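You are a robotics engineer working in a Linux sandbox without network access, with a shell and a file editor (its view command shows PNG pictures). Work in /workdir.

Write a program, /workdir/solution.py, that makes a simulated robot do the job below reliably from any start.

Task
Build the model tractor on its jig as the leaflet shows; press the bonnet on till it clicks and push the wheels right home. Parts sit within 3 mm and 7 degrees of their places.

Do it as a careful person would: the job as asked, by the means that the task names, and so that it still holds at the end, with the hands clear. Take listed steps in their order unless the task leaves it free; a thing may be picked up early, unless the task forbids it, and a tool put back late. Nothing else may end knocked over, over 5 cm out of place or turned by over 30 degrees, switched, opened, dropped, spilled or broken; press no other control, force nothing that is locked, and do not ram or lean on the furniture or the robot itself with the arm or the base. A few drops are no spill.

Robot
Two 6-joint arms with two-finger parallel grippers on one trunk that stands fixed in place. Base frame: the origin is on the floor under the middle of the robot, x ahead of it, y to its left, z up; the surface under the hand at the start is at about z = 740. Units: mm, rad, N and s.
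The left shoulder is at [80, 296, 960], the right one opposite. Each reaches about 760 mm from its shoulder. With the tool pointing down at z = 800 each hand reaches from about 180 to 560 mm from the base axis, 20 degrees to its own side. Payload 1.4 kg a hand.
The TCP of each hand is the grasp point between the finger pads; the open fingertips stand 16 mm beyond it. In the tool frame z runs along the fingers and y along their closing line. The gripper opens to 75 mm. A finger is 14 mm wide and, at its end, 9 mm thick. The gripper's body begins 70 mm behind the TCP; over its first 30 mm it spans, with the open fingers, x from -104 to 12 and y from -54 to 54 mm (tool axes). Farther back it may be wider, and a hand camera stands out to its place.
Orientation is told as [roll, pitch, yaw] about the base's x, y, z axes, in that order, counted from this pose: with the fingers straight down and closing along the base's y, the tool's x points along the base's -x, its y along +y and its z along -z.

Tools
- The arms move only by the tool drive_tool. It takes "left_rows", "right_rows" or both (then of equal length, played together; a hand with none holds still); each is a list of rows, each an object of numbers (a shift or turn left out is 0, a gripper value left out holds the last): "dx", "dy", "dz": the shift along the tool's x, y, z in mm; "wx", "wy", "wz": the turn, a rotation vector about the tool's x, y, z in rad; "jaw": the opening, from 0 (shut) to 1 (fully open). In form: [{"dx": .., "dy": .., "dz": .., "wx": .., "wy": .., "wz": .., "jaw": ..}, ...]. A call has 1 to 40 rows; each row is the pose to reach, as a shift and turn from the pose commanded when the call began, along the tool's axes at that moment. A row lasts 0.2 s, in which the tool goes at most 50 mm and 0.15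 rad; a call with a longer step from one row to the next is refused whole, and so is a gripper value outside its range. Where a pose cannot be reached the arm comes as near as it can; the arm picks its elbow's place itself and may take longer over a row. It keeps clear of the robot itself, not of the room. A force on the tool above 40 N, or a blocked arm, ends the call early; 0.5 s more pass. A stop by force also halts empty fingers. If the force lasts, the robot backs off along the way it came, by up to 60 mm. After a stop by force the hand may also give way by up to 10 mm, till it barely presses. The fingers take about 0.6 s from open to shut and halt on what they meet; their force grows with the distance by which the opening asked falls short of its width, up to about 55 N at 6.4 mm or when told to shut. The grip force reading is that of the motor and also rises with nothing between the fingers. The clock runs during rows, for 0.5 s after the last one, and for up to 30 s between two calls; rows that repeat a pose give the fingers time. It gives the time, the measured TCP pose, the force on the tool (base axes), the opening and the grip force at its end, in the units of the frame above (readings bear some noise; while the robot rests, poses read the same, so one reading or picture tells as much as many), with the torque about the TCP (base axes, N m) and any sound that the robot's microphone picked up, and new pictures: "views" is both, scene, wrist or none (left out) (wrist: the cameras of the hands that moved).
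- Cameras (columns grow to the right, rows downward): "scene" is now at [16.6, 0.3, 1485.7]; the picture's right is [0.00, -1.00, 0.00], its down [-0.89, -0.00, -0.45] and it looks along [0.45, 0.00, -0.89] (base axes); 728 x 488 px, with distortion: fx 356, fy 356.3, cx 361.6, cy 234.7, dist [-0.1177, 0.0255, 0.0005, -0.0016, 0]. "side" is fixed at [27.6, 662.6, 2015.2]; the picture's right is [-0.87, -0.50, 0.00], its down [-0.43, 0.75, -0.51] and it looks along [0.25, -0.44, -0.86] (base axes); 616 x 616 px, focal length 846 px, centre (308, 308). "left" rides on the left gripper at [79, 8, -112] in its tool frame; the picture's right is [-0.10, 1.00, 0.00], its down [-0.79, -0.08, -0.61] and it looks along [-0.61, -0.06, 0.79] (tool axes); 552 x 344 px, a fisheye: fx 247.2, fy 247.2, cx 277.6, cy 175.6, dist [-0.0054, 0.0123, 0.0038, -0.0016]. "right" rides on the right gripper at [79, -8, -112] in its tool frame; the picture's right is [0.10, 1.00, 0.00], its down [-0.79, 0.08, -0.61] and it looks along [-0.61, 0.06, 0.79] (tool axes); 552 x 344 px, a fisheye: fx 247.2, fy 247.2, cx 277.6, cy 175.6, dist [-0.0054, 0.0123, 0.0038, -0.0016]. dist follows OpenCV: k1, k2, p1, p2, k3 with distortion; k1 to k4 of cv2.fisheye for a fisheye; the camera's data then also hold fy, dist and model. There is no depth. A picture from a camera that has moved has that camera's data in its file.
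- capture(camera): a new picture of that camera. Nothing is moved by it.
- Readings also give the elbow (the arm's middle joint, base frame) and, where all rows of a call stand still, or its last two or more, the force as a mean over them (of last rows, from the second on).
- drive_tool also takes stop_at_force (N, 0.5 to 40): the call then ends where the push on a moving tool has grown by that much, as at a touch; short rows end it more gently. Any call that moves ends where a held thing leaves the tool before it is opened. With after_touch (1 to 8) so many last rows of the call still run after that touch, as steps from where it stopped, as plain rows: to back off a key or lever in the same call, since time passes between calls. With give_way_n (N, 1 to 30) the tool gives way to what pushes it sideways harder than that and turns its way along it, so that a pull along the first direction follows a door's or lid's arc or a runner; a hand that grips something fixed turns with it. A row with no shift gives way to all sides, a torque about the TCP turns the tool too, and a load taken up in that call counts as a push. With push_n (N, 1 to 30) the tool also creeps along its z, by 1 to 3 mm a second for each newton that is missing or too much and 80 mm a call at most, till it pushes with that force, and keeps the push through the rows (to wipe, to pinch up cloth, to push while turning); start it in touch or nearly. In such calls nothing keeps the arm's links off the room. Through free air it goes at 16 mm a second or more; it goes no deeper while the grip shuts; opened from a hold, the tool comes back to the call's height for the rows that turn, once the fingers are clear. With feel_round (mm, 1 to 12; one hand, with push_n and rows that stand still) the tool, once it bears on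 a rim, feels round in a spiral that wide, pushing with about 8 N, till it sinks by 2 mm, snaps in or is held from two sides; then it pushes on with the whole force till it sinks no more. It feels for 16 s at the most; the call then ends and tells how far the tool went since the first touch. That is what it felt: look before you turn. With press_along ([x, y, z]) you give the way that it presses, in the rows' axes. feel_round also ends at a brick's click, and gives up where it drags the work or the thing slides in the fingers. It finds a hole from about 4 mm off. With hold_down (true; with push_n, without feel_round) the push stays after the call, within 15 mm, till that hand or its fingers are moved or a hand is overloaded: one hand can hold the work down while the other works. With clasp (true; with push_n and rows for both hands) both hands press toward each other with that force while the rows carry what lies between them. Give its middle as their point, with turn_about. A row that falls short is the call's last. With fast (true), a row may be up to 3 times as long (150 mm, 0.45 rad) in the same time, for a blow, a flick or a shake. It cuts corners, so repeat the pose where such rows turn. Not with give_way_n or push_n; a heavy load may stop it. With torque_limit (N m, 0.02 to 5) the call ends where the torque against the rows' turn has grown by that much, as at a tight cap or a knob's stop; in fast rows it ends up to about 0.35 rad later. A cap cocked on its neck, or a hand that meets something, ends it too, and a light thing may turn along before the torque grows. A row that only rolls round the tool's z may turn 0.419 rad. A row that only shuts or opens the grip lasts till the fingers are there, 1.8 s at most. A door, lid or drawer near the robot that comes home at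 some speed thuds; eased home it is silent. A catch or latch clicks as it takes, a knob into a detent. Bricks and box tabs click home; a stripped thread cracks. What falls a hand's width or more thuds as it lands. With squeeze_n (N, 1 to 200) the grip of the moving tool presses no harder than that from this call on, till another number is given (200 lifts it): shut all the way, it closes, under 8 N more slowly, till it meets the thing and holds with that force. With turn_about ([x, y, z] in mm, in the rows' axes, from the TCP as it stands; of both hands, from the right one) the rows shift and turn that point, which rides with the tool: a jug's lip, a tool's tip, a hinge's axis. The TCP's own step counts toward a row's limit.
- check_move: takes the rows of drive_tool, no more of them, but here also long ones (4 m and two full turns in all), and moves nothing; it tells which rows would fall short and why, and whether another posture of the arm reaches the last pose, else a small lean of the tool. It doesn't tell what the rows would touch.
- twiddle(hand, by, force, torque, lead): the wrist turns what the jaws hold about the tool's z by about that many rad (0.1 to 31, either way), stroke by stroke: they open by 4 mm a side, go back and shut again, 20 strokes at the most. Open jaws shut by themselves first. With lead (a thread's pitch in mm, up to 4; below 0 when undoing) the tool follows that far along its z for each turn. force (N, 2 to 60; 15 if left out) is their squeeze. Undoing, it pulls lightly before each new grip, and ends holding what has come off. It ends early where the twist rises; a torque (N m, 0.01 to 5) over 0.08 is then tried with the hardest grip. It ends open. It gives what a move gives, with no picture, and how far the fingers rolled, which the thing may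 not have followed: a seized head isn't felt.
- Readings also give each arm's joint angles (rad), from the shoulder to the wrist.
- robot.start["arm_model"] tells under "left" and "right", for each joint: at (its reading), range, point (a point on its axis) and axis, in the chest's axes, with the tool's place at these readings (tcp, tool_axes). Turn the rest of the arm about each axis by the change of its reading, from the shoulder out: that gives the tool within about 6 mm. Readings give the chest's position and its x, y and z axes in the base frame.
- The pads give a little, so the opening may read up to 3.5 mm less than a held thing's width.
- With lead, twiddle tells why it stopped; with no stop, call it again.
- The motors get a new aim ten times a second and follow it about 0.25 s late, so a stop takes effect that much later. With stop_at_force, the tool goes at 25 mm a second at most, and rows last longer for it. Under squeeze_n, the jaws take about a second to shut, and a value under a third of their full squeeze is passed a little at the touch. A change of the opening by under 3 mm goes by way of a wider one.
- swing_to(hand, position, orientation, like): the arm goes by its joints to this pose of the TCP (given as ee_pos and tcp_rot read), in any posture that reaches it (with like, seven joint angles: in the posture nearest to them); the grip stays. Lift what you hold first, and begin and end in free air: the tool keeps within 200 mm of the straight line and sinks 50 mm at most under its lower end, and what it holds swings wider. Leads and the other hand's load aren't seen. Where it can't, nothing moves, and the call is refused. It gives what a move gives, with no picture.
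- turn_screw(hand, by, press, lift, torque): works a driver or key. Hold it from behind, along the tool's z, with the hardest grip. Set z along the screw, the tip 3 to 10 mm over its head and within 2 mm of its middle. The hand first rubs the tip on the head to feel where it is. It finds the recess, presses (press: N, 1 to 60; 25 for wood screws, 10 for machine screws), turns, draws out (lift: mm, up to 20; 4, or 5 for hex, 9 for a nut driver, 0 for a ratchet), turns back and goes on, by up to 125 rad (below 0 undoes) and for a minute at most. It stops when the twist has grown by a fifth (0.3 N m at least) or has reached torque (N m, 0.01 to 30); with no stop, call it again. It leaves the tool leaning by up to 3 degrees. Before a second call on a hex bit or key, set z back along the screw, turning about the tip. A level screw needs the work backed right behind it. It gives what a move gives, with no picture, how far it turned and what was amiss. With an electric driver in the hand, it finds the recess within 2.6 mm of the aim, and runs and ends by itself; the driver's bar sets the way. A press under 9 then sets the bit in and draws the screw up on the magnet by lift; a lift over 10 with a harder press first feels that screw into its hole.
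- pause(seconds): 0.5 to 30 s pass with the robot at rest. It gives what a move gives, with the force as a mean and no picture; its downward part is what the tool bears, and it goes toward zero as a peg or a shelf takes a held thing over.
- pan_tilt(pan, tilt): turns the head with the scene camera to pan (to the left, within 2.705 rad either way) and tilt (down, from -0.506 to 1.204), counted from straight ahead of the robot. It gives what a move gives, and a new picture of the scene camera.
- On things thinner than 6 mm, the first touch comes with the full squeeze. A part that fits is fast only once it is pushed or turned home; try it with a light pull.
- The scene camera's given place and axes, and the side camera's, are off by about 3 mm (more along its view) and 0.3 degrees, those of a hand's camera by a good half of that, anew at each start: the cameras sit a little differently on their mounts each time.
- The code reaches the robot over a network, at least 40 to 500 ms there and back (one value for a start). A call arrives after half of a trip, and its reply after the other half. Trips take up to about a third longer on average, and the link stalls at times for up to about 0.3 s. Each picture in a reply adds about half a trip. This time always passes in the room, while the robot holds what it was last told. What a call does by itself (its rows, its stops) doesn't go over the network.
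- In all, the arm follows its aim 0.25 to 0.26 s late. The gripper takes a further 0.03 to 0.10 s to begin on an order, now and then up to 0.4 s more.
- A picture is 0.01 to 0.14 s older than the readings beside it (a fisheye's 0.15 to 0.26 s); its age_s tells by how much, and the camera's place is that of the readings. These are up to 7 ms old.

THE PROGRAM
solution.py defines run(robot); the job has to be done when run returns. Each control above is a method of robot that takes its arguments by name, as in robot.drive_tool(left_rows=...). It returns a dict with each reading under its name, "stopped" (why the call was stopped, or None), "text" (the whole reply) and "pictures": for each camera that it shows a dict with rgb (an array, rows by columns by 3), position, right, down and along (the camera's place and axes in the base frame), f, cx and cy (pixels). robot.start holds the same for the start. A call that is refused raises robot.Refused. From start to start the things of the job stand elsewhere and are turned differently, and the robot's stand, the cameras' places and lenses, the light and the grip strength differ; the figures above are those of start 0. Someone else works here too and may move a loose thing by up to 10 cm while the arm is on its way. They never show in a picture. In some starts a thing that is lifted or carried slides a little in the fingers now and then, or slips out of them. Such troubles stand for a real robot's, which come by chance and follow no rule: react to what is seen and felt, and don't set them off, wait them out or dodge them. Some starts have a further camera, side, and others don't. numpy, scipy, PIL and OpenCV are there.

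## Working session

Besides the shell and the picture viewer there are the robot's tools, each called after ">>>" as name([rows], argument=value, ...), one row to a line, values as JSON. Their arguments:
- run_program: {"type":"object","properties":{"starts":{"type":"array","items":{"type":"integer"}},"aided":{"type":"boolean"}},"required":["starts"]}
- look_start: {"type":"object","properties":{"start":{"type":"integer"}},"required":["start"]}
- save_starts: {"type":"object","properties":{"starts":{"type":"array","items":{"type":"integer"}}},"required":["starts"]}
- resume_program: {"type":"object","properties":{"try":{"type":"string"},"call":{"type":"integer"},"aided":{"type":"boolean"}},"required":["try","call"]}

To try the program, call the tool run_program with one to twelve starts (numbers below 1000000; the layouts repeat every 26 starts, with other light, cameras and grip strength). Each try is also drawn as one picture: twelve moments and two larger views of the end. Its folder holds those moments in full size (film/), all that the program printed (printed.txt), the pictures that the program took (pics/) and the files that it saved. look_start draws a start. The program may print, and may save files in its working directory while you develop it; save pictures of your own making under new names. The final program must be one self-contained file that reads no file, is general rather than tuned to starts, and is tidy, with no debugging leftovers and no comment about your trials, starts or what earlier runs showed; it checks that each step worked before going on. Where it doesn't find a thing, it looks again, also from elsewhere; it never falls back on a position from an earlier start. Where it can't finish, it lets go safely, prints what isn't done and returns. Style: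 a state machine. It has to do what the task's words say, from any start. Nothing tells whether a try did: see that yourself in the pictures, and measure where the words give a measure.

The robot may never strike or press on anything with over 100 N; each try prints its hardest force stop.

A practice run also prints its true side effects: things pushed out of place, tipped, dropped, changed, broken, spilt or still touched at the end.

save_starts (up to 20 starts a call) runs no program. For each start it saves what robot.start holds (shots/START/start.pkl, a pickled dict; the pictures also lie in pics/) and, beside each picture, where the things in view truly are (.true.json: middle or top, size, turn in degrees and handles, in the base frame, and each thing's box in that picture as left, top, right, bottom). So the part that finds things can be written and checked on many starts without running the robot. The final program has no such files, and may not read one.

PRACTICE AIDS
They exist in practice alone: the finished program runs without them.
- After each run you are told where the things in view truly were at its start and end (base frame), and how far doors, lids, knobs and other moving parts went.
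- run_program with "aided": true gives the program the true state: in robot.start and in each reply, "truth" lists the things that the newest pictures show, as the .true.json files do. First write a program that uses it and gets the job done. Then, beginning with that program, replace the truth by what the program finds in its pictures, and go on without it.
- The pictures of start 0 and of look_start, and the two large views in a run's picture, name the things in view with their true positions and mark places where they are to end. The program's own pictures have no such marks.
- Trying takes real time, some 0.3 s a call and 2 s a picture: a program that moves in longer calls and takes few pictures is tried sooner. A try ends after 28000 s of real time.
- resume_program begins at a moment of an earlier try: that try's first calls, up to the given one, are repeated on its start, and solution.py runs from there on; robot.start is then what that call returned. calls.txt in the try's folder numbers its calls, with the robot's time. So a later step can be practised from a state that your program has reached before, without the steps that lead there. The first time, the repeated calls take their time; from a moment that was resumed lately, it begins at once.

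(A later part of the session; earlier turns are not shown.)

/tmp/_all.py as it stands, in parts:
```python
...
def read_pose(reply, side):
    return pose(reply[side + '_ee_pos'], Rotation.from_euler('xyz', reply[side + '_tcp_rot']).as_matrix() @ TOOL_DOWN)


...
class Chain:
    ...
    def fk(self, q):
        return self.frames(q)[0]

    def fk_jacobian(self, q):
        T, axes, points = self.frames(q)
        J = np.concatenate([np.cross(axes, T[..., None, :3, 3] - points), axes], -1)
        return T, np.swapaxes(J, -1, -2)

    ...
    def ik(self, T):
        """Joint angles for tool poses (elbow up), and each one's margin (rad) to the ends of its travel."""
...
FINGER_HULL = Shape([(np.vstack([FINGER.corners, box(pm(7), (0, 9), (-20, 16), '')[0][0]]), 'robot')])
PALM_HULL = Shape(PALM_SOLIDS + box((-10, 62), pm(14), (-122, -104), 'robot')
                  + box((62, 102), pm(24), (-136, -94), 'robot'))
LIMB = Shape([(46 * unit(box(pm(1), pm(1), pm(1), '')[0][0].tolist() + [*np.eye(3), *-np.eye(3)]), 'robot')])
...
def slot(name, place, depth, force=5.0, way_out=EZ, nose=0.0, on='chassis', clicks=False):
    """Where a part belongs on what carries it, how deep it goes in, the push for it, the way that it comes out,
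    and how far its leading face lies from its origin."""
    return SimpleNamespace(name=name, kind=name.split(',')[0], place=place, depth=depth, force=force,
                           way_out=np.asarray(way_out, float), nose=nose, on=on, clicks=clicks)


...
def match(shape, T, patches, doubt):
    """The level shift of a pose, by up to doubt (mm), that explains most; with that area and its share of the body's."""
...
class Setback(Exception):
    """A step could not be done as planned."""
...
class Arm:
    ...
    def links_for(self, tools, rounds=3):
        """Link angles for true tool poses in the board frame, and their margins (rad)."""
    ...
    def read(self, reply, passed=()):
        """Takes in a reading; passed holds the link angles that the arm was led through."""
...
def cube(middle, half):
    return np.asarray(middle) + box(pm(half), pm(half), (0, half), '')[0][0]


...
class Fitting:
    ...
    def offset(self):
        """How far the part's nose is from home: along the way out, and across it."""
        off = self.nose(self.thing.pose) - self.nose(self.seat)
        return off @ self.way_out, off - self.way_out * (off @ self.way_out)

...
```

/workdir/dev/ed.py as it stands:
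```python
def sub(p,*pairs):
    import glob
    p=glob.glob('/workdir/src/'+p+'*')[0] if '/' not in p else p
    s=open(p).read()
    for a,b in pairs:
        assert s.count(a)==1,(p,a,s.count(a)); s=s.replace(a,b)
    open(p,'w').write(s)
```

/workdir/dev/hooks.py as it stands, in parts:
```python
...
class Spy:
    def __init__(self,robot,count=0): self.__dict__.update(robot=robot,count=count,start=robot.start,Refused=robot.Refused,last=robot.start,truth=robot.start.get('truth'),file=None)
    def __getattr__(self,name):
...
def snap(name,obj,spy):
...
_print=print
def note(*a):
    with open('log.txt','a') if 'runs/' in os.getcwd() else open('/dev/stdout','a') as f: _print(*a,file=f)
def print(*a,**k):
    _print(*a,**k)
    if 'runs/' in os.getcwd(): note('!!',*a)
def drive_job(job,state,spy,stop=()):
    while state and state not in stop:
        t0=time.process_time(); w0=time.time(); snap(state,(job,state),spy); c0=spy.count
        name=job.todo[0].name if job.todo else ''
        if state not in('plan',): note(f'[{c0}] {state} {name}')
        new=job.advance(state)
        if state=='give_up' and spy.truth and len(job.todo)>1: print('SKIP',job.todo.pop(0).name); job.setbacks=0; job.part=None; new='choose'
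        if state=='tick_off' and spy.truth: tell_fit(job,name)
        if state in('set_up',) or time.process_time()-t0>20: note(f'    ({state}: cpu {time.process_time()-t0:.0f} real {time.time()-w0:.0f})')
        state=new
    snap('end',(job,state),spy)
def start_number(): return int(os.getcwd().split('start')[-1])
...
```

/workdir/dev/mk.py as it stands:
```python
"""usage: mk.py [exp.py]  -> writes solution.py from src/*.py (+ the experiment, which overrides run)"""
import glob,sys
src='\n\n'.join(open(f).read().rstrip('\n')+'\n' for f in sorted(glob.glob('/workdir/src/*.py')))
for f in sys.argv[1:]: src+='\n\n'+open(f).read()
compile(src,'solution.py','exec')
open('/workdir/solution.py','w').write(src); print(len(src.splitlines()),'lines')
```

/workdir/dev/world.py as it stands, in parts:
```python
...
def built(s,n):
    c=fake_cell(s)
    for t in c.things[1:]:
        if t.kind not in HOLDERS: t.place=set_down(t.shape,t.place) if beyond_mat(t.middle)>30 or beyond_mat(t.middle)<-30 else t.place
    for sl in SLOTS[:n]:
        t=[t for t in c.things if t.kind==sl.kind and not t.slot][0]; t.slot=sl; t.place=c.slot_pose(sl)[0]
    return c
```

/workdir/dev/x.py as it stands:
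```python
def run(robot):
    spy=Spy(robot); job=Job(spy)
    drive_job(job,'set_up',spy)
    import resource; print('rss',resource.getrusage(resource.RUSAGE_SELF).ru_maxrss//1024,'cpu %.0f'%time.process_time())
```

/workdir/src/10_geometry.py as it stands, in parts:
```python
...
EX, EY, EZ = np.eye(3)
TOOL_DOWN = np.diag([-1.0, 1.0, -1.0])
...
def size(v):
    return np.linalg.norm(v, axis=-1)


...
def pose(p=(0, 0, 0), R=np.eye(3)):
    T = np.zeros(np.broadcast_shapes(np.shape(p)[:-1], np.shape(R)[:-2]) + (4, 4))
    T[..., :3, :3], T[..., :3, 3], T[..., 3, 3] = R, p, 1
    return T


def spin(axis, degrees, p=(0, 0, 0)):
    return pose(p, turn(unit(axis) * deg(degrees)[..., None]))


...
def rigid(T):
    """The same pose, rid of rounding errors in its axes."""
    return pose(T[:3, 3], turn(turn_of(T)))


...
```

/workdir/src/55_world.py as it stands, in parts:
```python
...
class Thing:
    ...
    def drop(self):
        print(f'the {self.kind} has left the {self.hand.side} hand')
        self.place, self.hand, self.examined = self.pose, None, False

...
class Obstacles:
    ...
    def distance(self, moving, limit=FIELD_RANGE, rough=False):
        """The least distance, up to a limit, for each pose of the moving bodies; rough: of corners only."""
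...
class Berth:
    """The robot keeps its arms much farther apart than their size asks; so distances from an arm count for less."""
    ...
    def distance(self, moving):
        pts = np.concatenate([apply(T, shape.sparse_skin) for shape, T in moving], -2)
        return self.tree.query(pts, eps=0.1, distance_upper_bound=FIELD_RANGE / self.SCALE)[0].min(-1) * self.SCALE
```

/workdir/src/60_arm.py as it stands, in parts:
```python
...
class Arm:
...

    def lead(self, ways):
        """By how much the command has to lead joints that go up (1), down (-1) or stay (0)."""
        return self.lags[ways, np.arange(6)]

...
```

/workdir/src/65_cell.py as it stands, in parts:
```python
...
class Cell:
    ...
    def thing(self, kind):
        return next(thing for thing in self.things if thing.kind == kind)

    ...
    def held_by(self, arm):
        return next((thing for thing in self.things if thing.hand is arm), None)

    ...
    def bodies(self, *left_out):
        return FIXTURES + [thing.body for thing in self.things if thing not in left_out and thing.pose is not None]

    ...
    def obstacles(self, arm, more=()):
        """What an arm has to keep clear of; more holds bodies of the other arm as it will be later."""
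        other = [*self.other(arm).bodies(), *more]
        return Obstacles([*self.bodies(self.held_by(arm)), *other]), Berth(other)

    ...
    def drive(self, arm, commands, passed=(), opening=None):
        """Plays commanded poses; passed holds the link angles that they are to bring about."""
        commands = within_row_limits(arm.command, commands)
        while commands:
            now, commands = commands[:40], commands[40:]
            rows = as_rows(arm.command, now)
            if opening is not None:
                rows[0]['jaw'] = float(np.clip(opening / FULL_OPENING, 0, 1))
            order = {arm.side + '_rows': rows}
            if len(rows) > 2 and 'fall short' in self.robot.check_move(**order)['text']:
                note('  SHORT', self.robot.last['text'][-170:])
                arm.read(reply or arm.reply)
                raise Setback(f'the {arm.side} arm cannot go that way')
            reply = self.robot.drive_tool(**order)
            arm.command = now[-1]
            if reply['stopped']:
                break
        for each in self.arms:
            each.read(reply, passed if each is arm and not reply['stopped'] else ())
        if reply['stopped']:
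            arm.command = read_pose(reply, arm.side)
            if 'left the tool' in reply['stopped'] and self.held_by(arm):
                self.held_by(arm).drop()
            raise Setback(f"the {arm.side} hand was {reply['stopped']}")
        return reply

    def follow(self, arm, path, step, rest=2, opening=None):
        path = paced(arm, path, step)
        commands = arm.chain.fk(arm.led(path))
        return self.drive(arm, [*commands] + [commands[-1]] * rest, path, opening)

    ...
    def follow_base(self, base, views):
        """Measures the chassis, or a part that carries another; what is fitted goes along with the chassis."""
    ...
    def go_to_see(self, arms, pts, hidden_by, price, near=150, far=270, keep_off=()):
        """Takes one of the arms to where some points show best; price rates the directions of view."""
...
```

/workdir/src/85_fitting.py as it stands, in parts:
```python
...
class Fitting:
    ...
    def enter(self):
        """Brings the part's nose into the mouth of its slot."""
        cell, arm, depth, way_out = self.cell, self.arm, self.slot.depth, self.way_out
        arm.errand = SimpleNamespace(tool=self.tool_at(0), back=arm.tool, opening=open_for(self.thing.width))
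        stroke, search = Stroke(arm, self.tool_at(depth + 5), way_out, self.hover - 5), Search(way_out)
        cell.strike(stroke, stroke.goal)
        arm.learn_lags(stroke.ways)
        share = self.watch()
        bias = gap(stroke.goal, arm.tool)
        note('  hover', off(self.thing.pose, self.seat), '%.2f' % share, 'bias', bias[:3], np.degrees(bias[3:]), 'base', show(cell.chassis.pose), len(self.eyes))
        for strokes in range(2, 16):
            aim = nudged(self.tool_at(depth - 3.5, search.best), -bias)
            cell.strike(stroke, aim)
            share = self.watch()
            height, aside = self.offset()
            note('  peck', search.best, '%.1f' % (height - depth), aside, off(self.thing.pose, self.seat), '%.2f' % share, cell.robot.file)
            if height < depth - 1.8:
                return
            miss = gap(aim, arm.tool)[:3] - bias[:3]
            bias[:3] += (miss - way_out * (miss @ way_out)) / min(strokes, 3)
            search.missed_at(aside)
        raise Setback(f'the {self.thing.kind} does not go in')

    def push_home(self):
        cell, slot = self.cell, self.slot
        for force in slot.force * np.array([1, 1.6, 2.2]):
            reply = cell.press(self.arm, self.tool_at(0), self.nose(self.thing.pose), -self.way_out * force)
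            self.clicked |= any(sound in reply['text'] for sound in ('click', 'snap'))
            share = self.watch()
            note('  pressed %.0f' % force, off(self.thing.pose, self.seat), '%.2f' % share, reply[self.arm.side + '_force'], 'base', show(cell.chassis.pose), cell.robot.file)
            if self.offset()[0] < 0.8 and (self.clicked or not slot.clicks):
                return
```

```bash
cd /workdir; python3 - <<'E'
exec(open('dev/ed.py').read())
s=open('src/65_cell.py').read()
a=s.index("            order = {arm.side + '_rows': rows}"); b=s.index("    def follow(self, arm, path")
s=s[:a]+'''            order = {arm.side + '_rows': rows}
            if len(rows) > 2 and 'fall short' in self.robot.check_move(**order)['text']:
                note('  SHORT', self.robot.last['text'].split('(', 1)[1][:110])
                raise Setback(f'the {arm.side} arm cannot go that way')
            reply = self.robot.drive_tool(**order)
            arm.command = now[-1]
            for each in self.arms:
                each.read(reply, passed if each is arm and not commands and not reply['stopped'] else ())
            self.robot.felt.append(arm.chain.ik(arm.felt_command(reply))[0] - arm.chain.ik(arm.command)[0])
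            if reply['stopped']:
                arm.command = read_pose(reply, arm.side)
                if 'left the tool' in reply['stopped'] and self.held_by(arm):
                    self.held_by(arm).drop()
                raise Setback(f"the {arm.side} hand was {reply['stopped']}")
            if 'out of reach' in reply['text']:
                arm.command = arm.felt_command(reply)
                raise Setback(f'the {arm.side} hand has fallen short')
        return reply

'''+s[b:]
open('src/65_cell.py','w').write(s)
sub('60_',('''    def lead(self, ways):''','''    def felt_command(self, reply):
        """The pose that the arm is told to take, as far as the strain in its joints shows it."""
        load = np.r_[reply[self.side + '_force'], np.multiply(reply[self.side + '_moment'], 1e3)]
        return self.chain.fk(self.q - load @ self.chain.fk_jacobian(self.q)[1] / self.STIFFNESS)

    def lead(self, ways):'''))
sub('85_',('''            if height < depth - 1.8:
                return
''','''            if size(aside) > 9 or height > depth + 12:
                break
            if height < depth - 1.8 and size(aside) < 3:
                return
'''),
('''            if self.offset()[0] < 0.8 and (self.clicked or not slot.clicks):
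                return''','''            height, aside = self.offset()
            if size(aside) > 3.5:
                raise Setback(f'the {self.thing.kind} has missed its slot')
            if height < 0.8 and (self.clicked or not slot.clicks):
                return'''))
sub('dev/hooks.py',("truth=robot.start.get('truth'),file=None)","truth=robot.start.get('truth'),file=None,felt=[],skips=0)"),
("        if state=='give_up' and spy.truth and len(job.todo)>1: print(","        if state=='give_up' and spy.truth and len(job.todo)>1 and spy.skips<1: spy.skips+=1; print("),
("    snap('end',(job,state),spy)","    snap('end',(job,state),spy); note('felt',np.mean(spy.felt,0)*1e3,np.std(spy.felt,0)*1e3,np.abs(spy.felt).max(0)*1e3)"),
("    _print(*a,**k)\n","    if not str(a[0]).startswith(tuple(k+':' for k in vars(Job))) or 'runs/' not in os.getcwd(): _print(*a,**k)\n"))
E
cat > dev/t50.py <<'E'
exec(open('/workdir/dev/world.py').read())
c=built(1,3); L,R=c.arms
print([len(s.sparse_skin) for s in (LIMB,PALM_HULL,FINGER_HULL)])
c.robot.file=''
c.travel=lambda arm,goal,opening=None,way=None: setattr(arm,'q',goal)
for k in range(3):
    t=time.process_time(); L.q=L.links_for(pose((0,60,130),TOOL_DOWN)@spin(EY,20))[0]; R.q=R.home
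    a=c.go_to_see([R],cube((0,60,100),8),c.bodies(),lambda d:d[:,2]**2,150,330,L.bodies()); print(time.process_time()-t,c.obstacles(R)[1].distance(R.bodies(R.q[None]))/0.37)
E
OMP_NUM_THREADS=1 timeout 500 python3 dev/t50.py; python3 dev/mk.py dev/hooks.py dev/x.py
```

```text
[40, 71, 38]
1.16688814 [52.9]
0.4583474470000002 [58.1]
0.469861458 [49.9]
2702 lines
```

>>> run_program(starts=[0,1,3,6,19,23], aided=true)

```text
start 0: the program ran to its end; ended at 1730 s after 852 calls; force stops 0; side effects: none; picture: runs/028_start0/film.png
truly, at the start (base frame, mm): engine block middle [315.0, 376.0, 761.0], turned 39.0 degrees; radiator middle [581.0, 125.0, 770.0], turned 112.0 degrees; exhaust stack middle [475.0, 210.0, 776.0], turned -90.0 degrees; steering wheel middle [506.0, 369.0, 747.0], turned -12.0 degrees; tractor seat middle [282.0, 250.0, 759.0], turned 35.0 degrees; mudguard middle [570.0, 284.0, 759.0], turned -148.0 degrees; big rear wheel middle [340.0, -140.0, 791.0], turned -90.0 degrees; small front wheel middle [555.0, -85.0, 774.0], turned -90.0 degrees; mudguard middle [570.0, 193.0, 759.0], turned -140.0 degrees; big rear wheel middle [440.0, -200.0, 791.0], turned -90.0 degrees; small front wheel middle [555.0, -180.0, 774.0], turned -90.0 degrees; bonnet middle [384.0, 347.0, 766.0], turned 93.0 degrees; tractor chassis middle [420.0, 50.0, 816.0], turned -90.0 degrees; tractor kit board middle [455.0, 50.0, 769.0], turned -90.0 degrees
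truly, at the end (base frame, mm): engine block middle [420.0, 90.0, 811.0], turned -90.0 degrees; radiator middle [420.0, 131.0, 816.0], turned 90.0 degrees; exhaust stack middle [421.0, 112.0, 870.0], turned -91.0 degrees; steering wheel middle [421.0, 34.0, 850.0], turned 31.0 degrees; tractor seat middle [421.0, -6.0, 833.0], turned -90.0 degrees; mudguard middle [457.0, -5.0, 829.0], turned -90.0 degrees; big rear wheel middle [373.0, -5.0, 800.0], turned -90.0 degrees; small front wheel middle [461.0, 120.0, 782.0], turned -90.0 degrees; mudguard middle [384.0, -5.0, 829.0], turned 90.0 degrees; big rear wheel middle [468.0, -5.0, 800.0], turned -90.0 degrees; small front wheel middle [380.0, 264.0, 774.0], turned 46.0 degrees; bonnet middle [420.0, 95.0, 838.0], turned -89.0 degrees
SKIP front wheel, left
the engine is not right home
not done: engine
rss 287 cpu 170

start 1: the program ran to its end; ended at 1731 s after 1009 calls; force stops 0; side effects: none; picture: runs/028_start1/film.png
truly, at the start (base frame, mm): engine block middle [353.0, 58.0, 765.0], turned 46.0 degrees; radiator middle [503.0, 373.0, 760.0], turned -98.0 degrees; exhaust stack middle [525.0, 160.0, 776.0], turned -90.0 degrees; steering wheel middle [545.0, 309.0, 756.0], turned -3.0 degrees; tractor seat middle [392.0, 210.0, 769.0], turned -74.0 degrees; mudguard middle [415.0, 128.0, 759.0], turned -13.0 degrees; big rear wheel middle [390.0, -190.0, 791.0], turned -90.0 degrees; small front wheel middle [605.0, -135.0, 774.0], turned -90.0 degrees; mudguard middle [553.0, -178.0, 759.0], turned 138.0 degrees; big rear wheel middle [490.0, -250.0, 791.0], turned -90.0 degrees; small front wheel middle [605.0, -230.0, 774.0], turned -90.0 degrees; bonnet middle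 [508.0, 221.0, 766.0], turned 12.0 degrees; tractor chassis middle [470.0, 0.0, 816.0], turned -90.0 degrees; tractor kit board middle [505.0, 0.0, 769.0], turned -90.0 degrees
truly, at the end (base frame, mm): engine block middle [469.0, 40.0, 811.0], turned -89.0 degrees; radiator middle [469.0, 81.0, 816.0], turned 91.0 degrees; exhaust stack middle [470.0, 62.0, 870.0], turned -101.0 degrees; steering wheel middle [470.0, -16.0, 850.0], turned -88.0 degrees; tractor seat middle [470.0, -56.0, 833.0], turned -89.0 degrees; mudguard middle [507.0, -54.0, 829.0], turned -89.0 degrees; big rear wheel middle [423.0, -55.0, 800.0], turned -87.0 degrees; small front wheel middle [510.0, 71.0, 782.0], turned 91.0 degrees; mudguard middle [434.0, -55.0, 829.0], turned 91.0 degrees; big rear wheel middle [517.0, -54.0, 800.0], turned -89.0 degrees; small front wheel middle [428.0, 70.0, 782.0], turned 91.0 degrees; bonnet middle [469.0, 45.0, 838.0], turned -90.0 degrees
the engine is not right home
not done: engine
rss 315 cpu 131

start 3: the program ran to its end; ended at 1614 s after 845 calls; force stops 1, the hardest at 40 N; side effects: none; picture: runs/028_start3/film.png
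truly, at the start (base frame, mm): engine block middle [444.0, 208.0, 765.0], turned -52.0 degrees; radiator middle [499.0, 31.0, 770.0], turned -165.0 degrees; exhaust stack middle [425.0, 110.0, 776.0], turned -90.0 degrees; steering wheel middle [330.0, 334.0, 746.0], turned 123.0 degrees; tractor seat middle [288.0, 248.0, 769.0], turned 74.0 degrees; mudguard middle [569.0, 159.0, 758.0], turned 90.0 degrees; big rear wheel middle [290.0, -240.0, 791.0], turned -90.0 degrees; small front wheel middle [505.0, -185.0, 774.0], turned -90.0 degrees; mudguard middle [541.0, -367.0, 757.0], turned 3.0 degrees; big rear wheel middle [390.0, -300.0, 791.0], turned -90.0 degrees; small front wheel middle [505.0, -280.0, 774.0], turned -90.0 degrees; bonnet middle [360.0, 174.0, 766.0], turned -109.0 degrees
truly, at the end (base frame, mm): engine block middle [374.0, -10.0, 817.0], turned -93.0 degrees; radiator middle [376.0, 31.0, 823.0], turned 87.0 degrees; exhaust stack middle [367.0, 10.0, 876.0], turned -126.0 degrees; steering wheel middle [366.0, -67.0, 853.0], turned -101.0 degrees; tractor seat middle [366.0, -107.0, 835.0], turned -93.0 degrees; mudguard middle [401.0, -108.0, 837.0], turned -93.0 degrees; big rear wheel middle [290.0, -240.0, 792.0], turned -90.0 degrees; small front wheel middle [505.0, -185.0, 774.0], turned -90.0 degrees; mudguard middle [331.0, -103.0, 826.0], turned 87.0 degrees; big rear wheel middle [390.0, -300.0, 792.0], turned -90.0 degrees; small front wheel middle [427.0, 18.0, 795.0], turned -92.0 degrees; bonnet middle [371.0, -6.0, 844.0], turned -94.0 degrees; tractor chassis middle [372.0, -50.0, 821.0], turned -93.0 degrees
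SKIP front wheel, right
not done: front wheel, left; rear wheel, right; rear wheel, left
rss 320 cpu 185

start 6: the program ran to its end; ended at 2187 s after 1127 calls; force stops 0; side effects: none; picture: runs/028_start6/film.png
truly, at the start (base frame, mm): engine block middle [544.0, 321.0, 765.0], turned 164.0 degrees; radiator middle [328.0, 121.0, 760.0], turned 39.0 degrees; exhaust stack middle [525.0, 260.0, 776.0], turned -90.0 degrees; steering wheel middle [549.0, 394.0, 756.0], turned -180.0 degrees; tractor seat middle [730.0, 347.0, 759.0], turned 9.0 degrees; mudguard middle [595.0, 167.0, 759.0], turned 6.0 degrees; big rear wheel middle [390.0, -90.0, 791.0], turned -90.0 degrees; small front wheel middle [605.0, -35.0, 774.0], turned -90.0 degrees; mudguard middle [376.0, 66.0, 759.0], turned -90.0 degrees; big rear wheel middle [490.0, -150.0, 791.0], turned -90.0 degrees; small front wheel middle [605.0, -130.0, 774.0], turned -90.0 degrees; bonnet middle [424.0, 273.0, 766.0], turned 28.0 degrees
truly, at the end (base frame, mm): engine block middle [464.0, 139.0, 811.0], turned 91.0 degrees; radiator middle [463.0, 180.0, 816.0], turned -89.0 degrees; exhaust stack middle [461.0, 161.0, 870.0], turned -100.0 degrees; steering wheel middle [465.0, 83.0, 850.0], turned 152.0 degrees; tractor seat middle [730.0, 347.0, 759.0], turned 9.0 degrees; mudguard middle [428.0, 43.0, 829.0], turned 91.0 degrees; big rear wheel middle [418.0, 43.0, 800.0], turned 89.0 degrees; small front wheel middle [504.0, 170.0, 782.0], turned -89.0 degrees; mudguard middle [502.0, 45.0, 829.0], turned -89.0 degrees; big rear wheel middle [512.0, 45.0, 800.0], turned -89.0 degrees; small front wheel middle [422.0, 168.0, 782.0], turned -89.0 degrees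; bonnet middle [463.0, 144.0, 838.0], turned -88.0 degrees
SKIP seat
the radiator is not right home
the tractor is built
rss 294 cpu 150

start 19: the program ran to its end; ended at 2086 s after 1207 calls; force stops 0; side effects: tr front1 is still touched; picture: runs/028_start19/film.png
truly, at the start (base frame, mm): engine block middle [299.0, 189.0, 765.0], turned 159.0 degrees; radiator middle [333.0, 20.0, 770.0], turned -16.0 degrees; exhaust stack middle [475.0, 110.0, 776.0], turned -90.0 degrees; steering wheel middle [513.0, 190.0, 756.0], turned 12.0 degrees; tractor seat middle [266.0, -11.0, 759.0], turned 146.0 degrees; mudguard middle [499.0, -222.0, 759.0], turned -155.0 degrees; big rear wheel middle [340.0, -240.0, 791.0], turned -90.0 degrees; small front wheel middle [555.0, -185.0, 774.0], turned -90.0 degrees; mudguard middle [539.0, 3.0, 759.0], turned -166.0 degrees; big rear wheel middle [440.0, -300.0, 791.0], turned -90.0 degrees; small front wheel middle [555.0, -280.0, 774.0], turned -90.0 degrees; bonnet middle [405.0, 156.0, 766.0], turned -90.0 degrees; tractor chassis middle [420.0, -50.0, 816.0], turned -90.0 degrees; tractor kit board middle [455.0, -50.0, 769.0], turned -90.0 degrees
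truly, at the end (base frame, mm): engine block middle [423.0, 8.0, 811.0], turned 90.0 degrees; radiator middle [423.0, 49.0, 816.0], turned -90.0 degrees; exhaust stack middle [425.0, 30.0, 870.0], turned 11.0 degrees; steering wheel middle [424.0, -48.0, 850.0], turned -90.0 degrees; tractor seat middle [423.0, -88.0, 833.0], turned -90.0 degrees; mudguard middle [460.0, -87.0, 829.0], turned -90.0 degrees; big rear wheel middle [342.0, -220.0, 791.0], turned -90.0 degrees; small front wheel middle [464.0, 38.0, 782.0], turned 90.0 degrees; mudguard middle [387.0, -87.0, 829.0], turned 90.0 degrees; big rear wheel middle [371.0, 240.0, 791.0], turned 91.0 degrees; small front wheel middle [297.0, -366.0, 1101.0], turned 25.0 degrees; bonnet middle [423.0, 13.0, 838.0], turned -90.0 degrees
the radiator is not right home
SKIP front wheel, left
not done: rear wheel, right; rear wheel, left
rss 304 cpu 279

start 23: the program ran to its end; ended at 1087 s after 610 calls; force stops 0; side effects: none; picture: runs/028_start23/film.png
truly, at the start (base frame, mm): engine block middle [552.0, 129.0, 765.0], turned -104.0 degrees; radiator middle [487.0, 156.0, 770.0], turned 110.0 degrees; exhaust stack middle [475.0, 60.0, 776.0], turned -90.0 degrees; steering wheel middle [436.0, 231.0, 746.0], turned 25.0 degrees; tractor seat middle [331.0, 195.0, 769.0], turned 25.0 degrees; mudguard middle [619.0, 22.0, 752.0], turned -53.0 degrees; big rear wheel middle [340.0, -290.0, 791.0], turned -90.0 degrees; small front wheel middle [555.0, -235.0, 774.0], turned -90.0 degrees; mudguard middle [556.0, -174.0, 759.0], turned 37.0 degrees; big rear wheel middle [440.0, -350.0, 791.0], turned -90.0 degrees; small front wheel middle [555.0, -330.0, 774.0], turned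 -90.0 degrees; bonnet middle [405.0, 106.0, 766.0], turned -90.0 degrees
truly, at the end (base frame, mm): engine block middle [420.0, -60.0, 811.0], turned -89.0 degrees; radiator middle [420.0, -19.0, 816.0], turned 91.0 degrees; exhaust stack middle [419.0, -38.0, 870.0], turned -88.0 degrees; steering wheel middle [421.0, -116.0, 850.0], turned 53.0 degrees; tractor seat middle [421.0, -157.0, 833.0], turned -89.0 degrees; mudguard middle [619.0, 21.0, 752.0], turned -53.0 degrees; big rear wheel middle [340.0, -290.0, 791.0], turned -90.0 degrees; small front wheel middle [460.0, -30.0, 782.0], turned -90.0 degrees; mudguard middle [457.0, -155.0, 829.0], turned -89.0 degrees; big rear wheel middle [440.0, -350.0, 791.0], turned -90.0 degrees; small front wheel middle [373.0, 115.0, 774.0], turned 1.0 degrees; bonnet middle [420.0, -55.0, 838.0], turned -90.0 degrees; tractor chassis middle [420.0, -100.0, 816.0], turned -89.0 degrees
SKIP mudguard, left
not done: front wheel, left; rear wheel, right; rear wheel, left
rss 295 cpu 89
```

```bash
cd /workdir; cat > dev/sm.py <<'E'
import sys,glob,re,collections
run=sys.argv[1]; starts=sys.argv[2:]
for d in sorted(glob.glob(f'/workdir/runs/{run}_start*'),key=lambda d:int(d.split('start')[-1])):
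    s=d.split('start')[-1]
    if starts and s not in starts: continue
    L=open(d+'/log.txt').read().split('\n'); print('==',s); cur='';call=0; pecks=collections.OrderedDict(); said=collections.OrderedDict(); short=''
    for l in L:
        m=re.match(r'\[(\d+)\] (\w+) ?(.*)',l)
        if m: call,cur=m[1],m[3]
        if l.startswith('  peck'): pecks[cur]=pecks.get(cur,0)+1
        if l.startswith('  SHORT'): short=' <'+re.sub(r'row \d+: ','',l[8:]).split(';')[0]+'>'
        if l.startswith('!!') or (l.startswith('   >>') and 'heard: snap' not in l and not re.match(r'   >> \d+ stops so far: \d+$',l)):
            t=re.sub(r'^   >> \d+','>>',l)[:130]+short; short=''; said.setdefault((cur,t),[]).append(call)
        if l.startswith('felt'): print(l)
    print('  pecks',' '.join(''.join(w[:3] if i==0 else w[0] for i,w in enumerate(k.replace(',','').split()))+f':{v}' for k,v in pecks.items()))
    for (cur,t),c in said.items(): print('  ',c[0],f'x{len(c)}' if len(c)>1 else '',cur,'|',t)
E
python3 dev/sm.py 028
```

```text
== 0
felt [ 0.3 -2.  -1.6 -5.2 -2.3 -7.8] [ 7.2 19.4  9.5 66.9 48.6 32.5] [ 26.6  53.5  34.9 199.  157.2  93.5]
  pecks rad:1 eng:1 bon:2 exh:1 sea:2 stew:2 mudr:1 mudl:1 frowr:1 reawr:13 reawl:2
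   184  exhaust | !! examine: the exhaust is not where it seemed to be
   300  steering wheel | !! take: the left hand does not get to its place
   382  mudguard, right | !! hand_over: the right hand has no clear way
   490  mudguard, left | !! take: the left hand does not get to its place
   650 x11 front wheel, left | !! insert: the left hand has no clear way
   662  front wheel, left | !! SKIP front wheel, left
   835  engine | !! the engine is not right home
   848  engine | !! not done: engine
   848  engine | !! rss 287 cpu 170
== 1
felt [ 1.8 -1.1  3.   1.2 -0.9 -9.5] [ 9.7 22.   9.6 74.  58.2 43.5] [ 30.2  66.5  33.6 230.5 158.5 117.3]
  pecks rad:1 eng:1 bon:2 exh:2 sea:1 stew:1 mudr:1 mudl:2 frowr:7 frowl:2 reawr:32 reawl:15
   422  mudguard, left | !! enter: the left arm cannot go that way <the arm would meet the robot's body>
   668 x2 rear wheel, right | !! enter: the rear wheel does not go in
   873  rear wheel, left | !! enter: the rear wheel does not go in
   979  engine | !! the engine is not right home
   1005  engine | !! not done: engine
   1005  engine | !! rss 315 cpu 131
== 3
felt [-2.3  0.9 -4.  -7.7  7.2 -0.7] [ 9.  22.7 14.2 82.4 40.3 34.8] [ 28.7  62.   49.2 216.2 119.   93.5]
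  pecks rad:1 eng:1 bon:2 exh:2 sea:9 stew:2 mudr:1 mudl:1 frowr:1
   144  bonnet | >> stops so far: 1, the hardest at 40 N | stopped in row 1 (left hand): the force on the tool passed its limit at 40 N (the readin
   144  bonnet | !! take: the left hand was stopped in row 1 (left hand): the force on the tool passed its limit at 40 N (the readings are from aft
   154 x2 bonnet | >> stops so far: 1, the hardest at 40 N
   521 x6 mudguard, left | !! insert: the right hand has no clear way
   617  front wheel, right | !! check: the front wheel is not in its slot
   630 x10 front wheel, right | !! examine: the front wheel is not where it seemed to be
   788  front wheel, right | !! SKIP front wheel, right
   797 x5 front wheel, left | !! make_room: no grasp takes the front wheel to its place
   843  front wheel, left | !! not done: front wheel, left; rear wheel, right; rear wheel, left
   843  front wheel, left | !! rss 320 cpu 185
== 6
felt [ 2.5  0.9  5.6  4.3 -3.  -7.9] [10.  25.5 13.5 82.  50.  42.2] [ 34.1  66.1  51.1 217.4 212.6 126.4]
  pecks rad:1 eng:1 bon:1 exh:1 stew:1 mudr:1 mudl:3 frowr:49 frowl:1 reawr:13 reawl:1
   192 x2 exhaust | >> heard: pop
   221 x5 seat | !! make_room: no grasp takes the seat to its place
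   272  seat | !! SKIP seat
   330  mudguard, right | !! hand_over: the left hand has no clear way
   477  front wheel, right | !! hand_over: the front wheel is not where it was
   507 x3 front wheel, right | !! enter: the front wheel does not go in
   766 x2 front wheel, right | !! push_home: the front wheel has missed its slot
   1095  radiator | !! the radiator is not right home
   1123   | !! the tractor is built
   1123   | !! rss 294 cpu 150
== 19
felt [-0.9  0.4 -1.   9.2  1.9 -6.3] [ 6.7 19.2 10.7 68.4 44.4 27. ] [ 25.7  49.5  37.  201.9 162.8  87.7]
  pecks rad:1 eng:5 bon:13 exh:43 sea:1 stew:3 mudr:1 mudl:1 frowr:16
   87  radiator | !! the radiator is not right home
   283 x3 exhaust | !! enter: the exhaust does not go in
   799  mudguard, left | !! take: the left hand does not get to its place
   883  front wheel, right | !! enter: the front wheel does not go in
   1013 x8 front wheel, left | !! insert: the right arm cannot go that way <the arm would meet the robot's body>
   1053  front wheel, left | !! enter: the right arm cannot go that way <the arm would meet the robot's body>
   1054  front wheel, left | !! recover: the right arm cannot go that way <the arm would meet the robot's body>
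   1060  front wheel, left | !! insert: the right hand has no clear way
   1072  front wheel, left | !! SKIP front wheel, left
   1083  rear wheel, right | !! take: the right hand has not got the rear wheel as meant
   1100 x5 rear wheel, right | !! take: the right hand does not get to its place
   1196 x5 rear wheel, right | !! take: the right hand has no clear way
   1205  rear wheel, right | !! not done: rear wheel, right; rear wheel, left
   1205  rear wheel, right | !! rss 304 cpu 279
== 23
felt [-1.6 -4.1 -3.  -8.9  6.2 -6.4] [ 6.9 21.1 10.7 76.  36.9 34.1] [ 25.8  55.7  42.5 216.9 155.8 118.2]
  pecks rad:1 eng:8 bon:1 exh:1 sea:1 stew:3 mudr:1 frowr:1
   35  radiator | !! examine: the radiator is not where it seemed to be
   436 x5 mudguard, left | !! make_room: no grasp takes the mudguard to its place
   491  mudguard, left | !! SKIP mudguard, left
   573  front wheel, left | !! insert: the left hand has no clear way
   578 x10 front wheel, left | !! insert: the left arm cannot go that way <the arm would meet the robot's body>
   608  front wheel, left | !! not done: front wheel, left; rear wheel, right; rear wheel, left
   608  front wheel, left | !! rss 295 cpu 89
```

```bash
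cd /workdir; cat > dev/lg.sh <<'E'
#!/bin/bash
# lg.sh run start fromcall tocall
awk -v a=$3 -v b=$4 '/^\[[0-9]+\]/{c=substr($1,2)+0} c>=a&&c<=b' /workdir/runs/$1_start$2/log.txt | grep -v "^holder\|^mount\|truth ch\|board \[" | sed 's/pics\///; s/\.png//; s/  */ /g' | cut -c1-${5:-150}
E
chmod +x dev/lg.sh; dev/lg.sh 028 1 520 960 | grep -v "reach\|width\|refit\|choose\|tick_off\|release\|\] enter\|\] take\|push_home" | awk '{sub(/\] \[[^]]*\] \[/,"] [")}1'
```

```text
 hover [18.9 0.4 -5.4|-0.1 0.4 -0.1] 0.67 bias [-2.3 0.3 -5.1] [-0. 0.3 -0.2] base (0.1 -0.2 0.1|0.1 -0.0 0.2) 2
 peck [0. 0. 0.] -0.1 [-0. 0.5 0.9] [16.3 0.6 0.9|0.1 -0.6 -0.2] 0.66 580_right
 peck [0. 0. 0.] -1.7 [ 0. -0.1 -0.1] [14.7 0.0 -0.0|-0.2 -0.3 0.0] 0.67 584_right
 peck [ 0. -0. -0.1] -1.8 [ 0. -0.2 -0.2] [14.6 -0.1 -0.2|0.3 -0.1 0.0] 0.67 588_right
 peck [-0. 0.3 -0. ] -1.6 [ 0. -0.2 -0.2] [14.8 -0.1 -0.2|0.1 -0.4 0.1] 0.67 592_right
 peck [-0. 0.6 -0.2] 0.2 [-0. 0.6 -0.3] [16.6 0.7 -0.2|-0.0 -0.7 0.6] 0.66 597_right
 peck [ 0. -0.3 0.6] -0.3 [ 0. -0.1 0.4] [16.1 0.0 0.5|0.1 -0.5 0.1] 0.67 601_right
 peck [ 0. -0.9 0.3] -2.1 [ 0. -0.5 -0.1] [14.3 -0.4 -0.1|0.3 -0.0 0.1] 0.68 605_right
 pressed 3 [0.5 -0.4 -0.2|-0.2 -0.5 -0.1] 0.66 [10.0, -1.3, -0.5] base (-0.1 -0.1 0.0|0.1 0.0 0.5) 609_right
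 seating front wheel, right [0.4 0.4 -0.3|0.4 0.9 0.3] 0.77 198 615_right
[574] examine front wheel, left
 identify front wheel front wheel q0.66 e0.67 (135.5 -229.9 23.7|90.0 0.1 -0.0)
 plan 4.5 take/right hand_over/right insert/left
 grip (-1.7 0.1 -0.4|0.0 -0.4 -0.0) [59.3 59.5 58. ] 191 639_right
 plan 3.8 hand_over/right insert/left
[593] hand_over front wheel, left
 grip (-0.1 0.1 -0.1|0.0 0.1 0.0) [47.7 47.6 12.1] 193 642_right
 grip (0.3 0.9 -0.4|-0.3 -0.2 0.1) [59.6 60.4 60.6] 69 657_left
 plan 0.1 insert/left
[610] insert front wheel, left
 grip (-0.2 -2.2 -0.1|-0.4 -0.3 0.2) [65.9 66.6 67.2] 206 665_right
 hover [-23.0 -1.8 -0.1|0.5 0.1 -0.4] 0.70 bias [-1.5 -1.8 0.2] [ 0.5 0.1 -0.4] base (-0.2 -0.0 0.2|0.1 0.0 0.3) 2
 peck [ 0. 0. -0.] -0.2 [-0. -1.1 -0.3] [-16.2 -1.0 -0.2|-0.2 0.5 0.0] 0.69 673_right
 peck [ 0. 0. -0.] -3.0 [-0. -0.6 0.2] [-13.4 -0.5 0.2|-0.2 -0.1 -0.2] 0.70 677_right
 pressed 3 [-0.2 -0.2 0.1|0.4 0.2 0.0] 0.64 [-7.4, 0.2, 2.2] base (0.1 -0.0 0.1|0.0 0.0 -0.3) 681_right
 seating front wheel, left [-0.5 -0.3 -0.4|-0.8 0.7 -0.5] 0.69 223 688_right
 plan 0.1 take/right insert/right
 plan 0.0 take/right insert/right
[645] examine rear wheel, right
 identify rear wheel rear wheel q0.81 e0.66 (20.0 -249.8 41.2|90.0 -0.4 0.4)
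 plan 0.0 take/right insert/right
 grip (-0.2 -1.3 -5.8|0.3 -0.1 -0.1) [68.3 68.5 68.8] 104 710_right
 plan 0.0 insert/right
[662] insert rear wheel, right
 grip (0.2 -1.5 -0.9|0.3 -0.2 -0.1) [72. 72.4 72.6] 237 716_left
 hover [26.0 -0.9 -6.6|-0.1 1.7 -0.2] 0.72 bias [-2.6 -0.6 -6.6] [-0.2 1.7 -0.1] base (0.2 -0.3 -0.1|-0.0 0.1 -0.3) 2
 peck [ 0. -0. 0.] -0.3 [-0. -0.4 1.5] [23.9 -0.6 1.7|-0.4 -1.0 -0.1] 0.73 725_left
 peck [ 0. -0. 0.] -0.3 [ 0. -0.1 0.9] [23.8 -0.4 1.0|-0.3 -0.7 -0.3] 0.73 729_left
 peck [-0. 0. -0.1] 0.5 [-0. -1.2 -1.4] [24.7 -1.4 -1.3|-0.5 -0.9 -0.0] 0.73 733_left
 peck [-0. 0. -0.1] 0.2 [-0. -0.6 0. ] [24.3 -0.8 0.1|-0.3 -0.7 -0.0] 0.73 737_left
 peck [ 0. 0.1 -0.2] 0.6 [ 0. 0.3 -0.8] [24.8 0.1 -0.7|-0.2 -0.9 -0.1] 0.73 741_left
 peck [ 0. 0.1 -0. ] 0.4 [0. 0.5 0.1] [24.6 0.3 0.3|-0.3 -1.0 0.0] 0.73 745_left
 peck [-0. 0. -0.1] 0.3 [ 0. 0.1 -0.2] [24.5 -0.1 -0.0|-0.3 -1.1 -0.1] 0.72 749_left
 peck [-0. -0.3 -0.1] 0.1 [0. 0.3 0.4] [24.3 0.1 0.5|-0.3 -1.0 0.0] 0.72 753_left
 peck [-0. -0.4 -0.4] 0.5 [-0. -0.1 -0.3] [24.7 -0.3 -0.2|-0.3 -0.8 -0.1] 0.72 757_left
 peck [-0. -0.9 0. ] 0.5 [-0. -1.1 -2.1] [24.7 -1.3 -2.0|-0.4 -0.9 -0.0] 0.73 761_left
 peck [-0. -0.9 0. ] 0.5 [-0. -1.3 -0.2] [24.7 -1.5 0.0|-0.3 -1.0 -0.1] 0.72 765_left
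 peck [ 0. 1. -0.] 0.9 [0. 1.5 0.7] [25.1 1.3 0.8|-0.2 -0.6 -0.0] 0.72 769_left
 peck [ 0. 1. -0.3] 0.6 [-0. -0.2 -0.6] [24.8 -0.3 -0.5|-0.0 -0.6 -0.1] 0.70 773_left
 peck [ 0. 1. -0.3] 1.1 [ 0. 1.3 -1.4] [25.3 1.1 -1.4|-0.4 -0.6 -0.1] 0.71 778_left
!! enter: the rear wheel does not go in
[728] recover rear wheel, right
 finds (-0.5 0.3 0.4|-10.6 0.3 -0.4) 0.78 115 781_right
 plan 1.4 insert/right
[731] insert rear wheel, right
 grip (0.3 -1.1 -1.2|0.3 -0.1 0.1) [76.8 77. 76.5] 250 789_left
 hover [31.4 -0.7 -2.6|-0.4 -0.2 -0.1] 0.75 bias [ 1.8 -0.3 -2.4] [-0.4 -0.1 -0. ] base (-0.1 -0.1 0.0|-0.0 -0.1 -0.4) 2
 peck [ 0. -0. 0.] -0.8 [-0. -0.2 1.3] [23.4 -0.4 1.4|-0.3 -0.3 -0.2] 0.74 797_left
 peck [ 0. -0. 0.] 0.7 [-0. -1.5 1. ] [24.9 -1.7 1.2|0.1 -0.4 -0.7] 0.73 801_left
 peck [ 0. -0. 0.] 0.6 [-0. -0.9 -0.8] [24.8 -1.1 -0.6|-0.2 -0.9 -0.1] 0.69 805_left
 peck [ 0. -0. 0.] 0.6 [-0. -1.1 0.1] [24.8 -1.3 0.3|-0.1 -0.6 -0.4] 0.72 809_left
 peck [ 0. 0.1 -0. ] 0.7 [ 0. 0.1 -0.4] [24.9 -0.1 -0.2|-0.3 -0.5 -0.3] 0.74 813_left
 peck [0. 0.1 0.1] 0.9 [-0. -0.3 0.3] [25.1 -0.5 0.6|-0.3 -0.7 -0.4] 0.73 817_left
 peck [0. 0.4 0.1] 0.7 [ 0. 1.3 -0.2] [24.9 1.1 0.1|-0.2 -1.0 -0.2] 0.74 821_left
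 peck [0. 0.3 0.1] 0.6 [ 0. -0.3 -1. ] [24.8 -0.6 -0.8|-0.2 -0.6 -0.6] 0.74 825_left
 peck [0. 0.3 0.1] 0.6 [-0. -0.4 -0. ] [24.8 -0.7 0.2|-0.2 -0.8 -0.6] 0.73 829_left
 peck [0. 0.4 0.3] 0.7 [ 0. 0.2 -0. ] [24.9 -0.0 0.2|-0.2 -0.7 -0.4] 0.72 834_left
 peck [0. 0.6 0.4] 0.7 [ 0. 0.8 -0. ] [24.9 0.6 0.2|-0.3 -0.6 -0.4] 0.73 838_left
 peck [0. 0.4 0.7] 0.7 [0. 0.6 0.4] [24.9 0.4 0.7|-0.2 -0.9 -0.4] 0.71 842_left
 peck [ 0. 0.6 -1.1] 0.8 [ 0. 0.9 -1.7] [25.0 0.7 -1.5|-0.3 -0.7 -0.5] 0.72 846_left
 peck [0. 0.3 0.9] 0.8 [-0. -0. 1.] [25.0 -0.3 1.3|-0.1 -0.8 -0.4] 0.72 850_left
!! enter: the rear wheel does not go in
[799] recover rear wheel, right
 finds (-0.5 0.8 1.3|-18.9 0.2 -0.5) 0.80 116 853_right
 plan 3.8 insert/right
 plan 3.8 insert/right
[802] insert rear wheel, right
 grip (0.3 -0.6 -1.4|-1.8 -0.2 0.3) [70.6 71.1 70.9] 318 861_left
 hover [31.2 -0.3 0.6|-0.1 0.2 -0.3] 0.70 bias [ 1.8 -0.2 0.8] [ 0. 0.2 -0.3] base (0.1 0.1 0.0|-0.0 -0.0 -0.3) 2
 peck [-0. 0. 0.] -1.5 [-0. -0.4 0.3] [22.7 -0.6 0.3|-0.3 -0.3 -0.1] 0.71 869_left
 peck [ 0. 0.1 -0.1] 0.2 [-0. -0.5 -1. ] [24.4 -0.7 -0.8|-0.4 -0.6 -0.2] 0.70 873_left
 peck [0. 0.3 0. ] -0.5 [0. 0.1 0.1] [23.7 -0.1 0.2|-0.7 -0.6 -0.2] 0.69 877_left
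 peck [ 0. 0.3 -0.1] -3.1 [-0. -0.3 -0.1] [21.1 -0.4 -0.1|-0.3 -0.3 -0.1] 0.71 881_left
 pressed 3 [-0.2 -0.4 0.2|-0.3 0.1 0.1] 0.68 [7.6, -1.1, -2.1] base (-0.1 0.5 0.0|-0.0 0.0 -0.2) 885_left
 seating rear wheel, right [-0.0 -0.3 -0.6|0.4 0.4 -0.1] 0.72 155 892_left
[845] examine rear wheel, left
 identify rear wheel rear wheel q0.79 e0.60 (-79.9 -189.8 41.4|89.9 -0.6 -0.6)
 plan 0.0 take/right insert/right
 grip (-0.4 0.2 0.5|0.0 0.1 0.0) [64.9 64.6 58.5] 103 916_right
 plan 0.0 insert/right
[864] insert rear wheel, left
 grip (0.3 -0.4 -0.3|1.4 -0.3 0.1) [69.3 68.9 68.6] 210 925_left
 hover [-26.1 -1.1 -1.2|-0.6 -0.1 -0.2] 0.68 bias [ 2.8 -0.9 -0.6] [-0.7 0. -0.4] base (-0.4 0.4 0.0|-0.0 -0.0 -0.2) 2
 peck [-0. 0. 0.] -0.3 [0. 0.1 0.6] [-23.9 0.0 0.6|0.5 0.3 0.2] 0.65 933_left
 peck [-0. 0. -0.1] 0.4 [-0. 0.3 -0.2] [-24.6 0.1 -0.0|0.2 0.7 0.2] 0.66 938_left
 peck [-0. -0.3 -0.1] 0.3 [-0. 0.3 0.2] [-24.5 0.1 0.3|0.3 0.7 0.4] 0.66 942_left
 peck [-0. -0.4 -0.1] -0.0 [ 0. -0.2 0.1] [-24.2 -0.4 0.2|0.5 0.6 0.6] 0.66 946_left
 peck [-0. -0.4 -0.4] -0.1 [-0. 0.1 0.2] [-24.1 -0.1 0.3|0.6 0.6 0.3] 0.65 950_left
 peck [-0. -0.4 -0.6] -0.2 [ 0. -0.2 0.2] [-24.0 -0.4 0.3|0.7 0.5 0.4] 0.66 954_left
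 peck [-0. -0.3 -0.7] 1.3 [-0. 1.1 -2.3] [-25.5 0.8 -2.2|0.3 0.5 0.6] 0.67 958_left
 peck [-0. -0.3 -0.7] 1.2 [-0. -0.9 -2.4] [-25.4 -1.1 -2.2|0.3 0.7 0.5] 0.66 962_left
 peck [-0. -0.4 -0.6] 0.0 [-0. 0.1 -0. ] [-24.2 -0.0 0.2|0.3 0.8 0.5] 0.63 966_left
 peck [-0. -0.4 -0.6] -0.2 [0. 0.1 0.3] [-24.0 -0.1 0.4|0.5 0.8 0.4] 0.65 970_left
 peck [-0. -0.4 -0.7] -0.2 [-0. 0.2 0.2] [-24.0 -0.0 0.3|0.4 0.6 0.4] 0.66 974_left
 peck [-0. -0.4 -0.7] 1.3 [-0. -0.9 -3. ] [-25.5 -1.1 -2.8|0.1 0.9 0.4] 0.64 978_left
 peck [-0. -0.4 -0.7] 1.3 [ 0. -0.8 -1.8] [-25.5 -1.0 -1.6|0.3 0.7 0.2] 0.64 982_left
 peck [-0. -0.4 -0.6] -0.0 [-0. 0.1 0. ] [-24.2 -0.1 0.1|0.5 0.6 0.6] 0.64 986_left
!! enter: the rear wheel does not go in
[933] recover rear wheel, left
 finds (0.2 1.1 0.6|-0.3 -0.3 -0.2) 0.68 105 989_right
 plan 2.1 insert/right
[936] insert rear wheel, left
 grip (0.3 -1.2 -0.9|0.7 0.0 0.4) [72.9 73.1 72.8] 245 999_left
 hover [-27.7 -0.6 -0.3|-0.5 -0.0 0.1] 0.72 bias [ 1.4 -0.3 -0.4] [-0.5 -0. -0.2] base (0.3 -0.0 0.3|-0.1 0.1 0.1) 2
 peck [ 0. 0. -0.] -3.5 [ 0. -0.5 0.7] [-20.7 -0.6 0.7|-0.1 -0.3 -0.1] 0.70 1007_left
 pressed 3 [-0.6 -0.8 2.0|0.1 0.9 -0.1] 0.62 [-5.1, 0.2, 1.4] base (0.8 0.0 0.2|-0.0 0.1 0.1) 1011_left
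 seating rear wheel, left [-0.8 -0.5 0.1|-0.1 0.6 0.3] 0.66 215 1017_left
```

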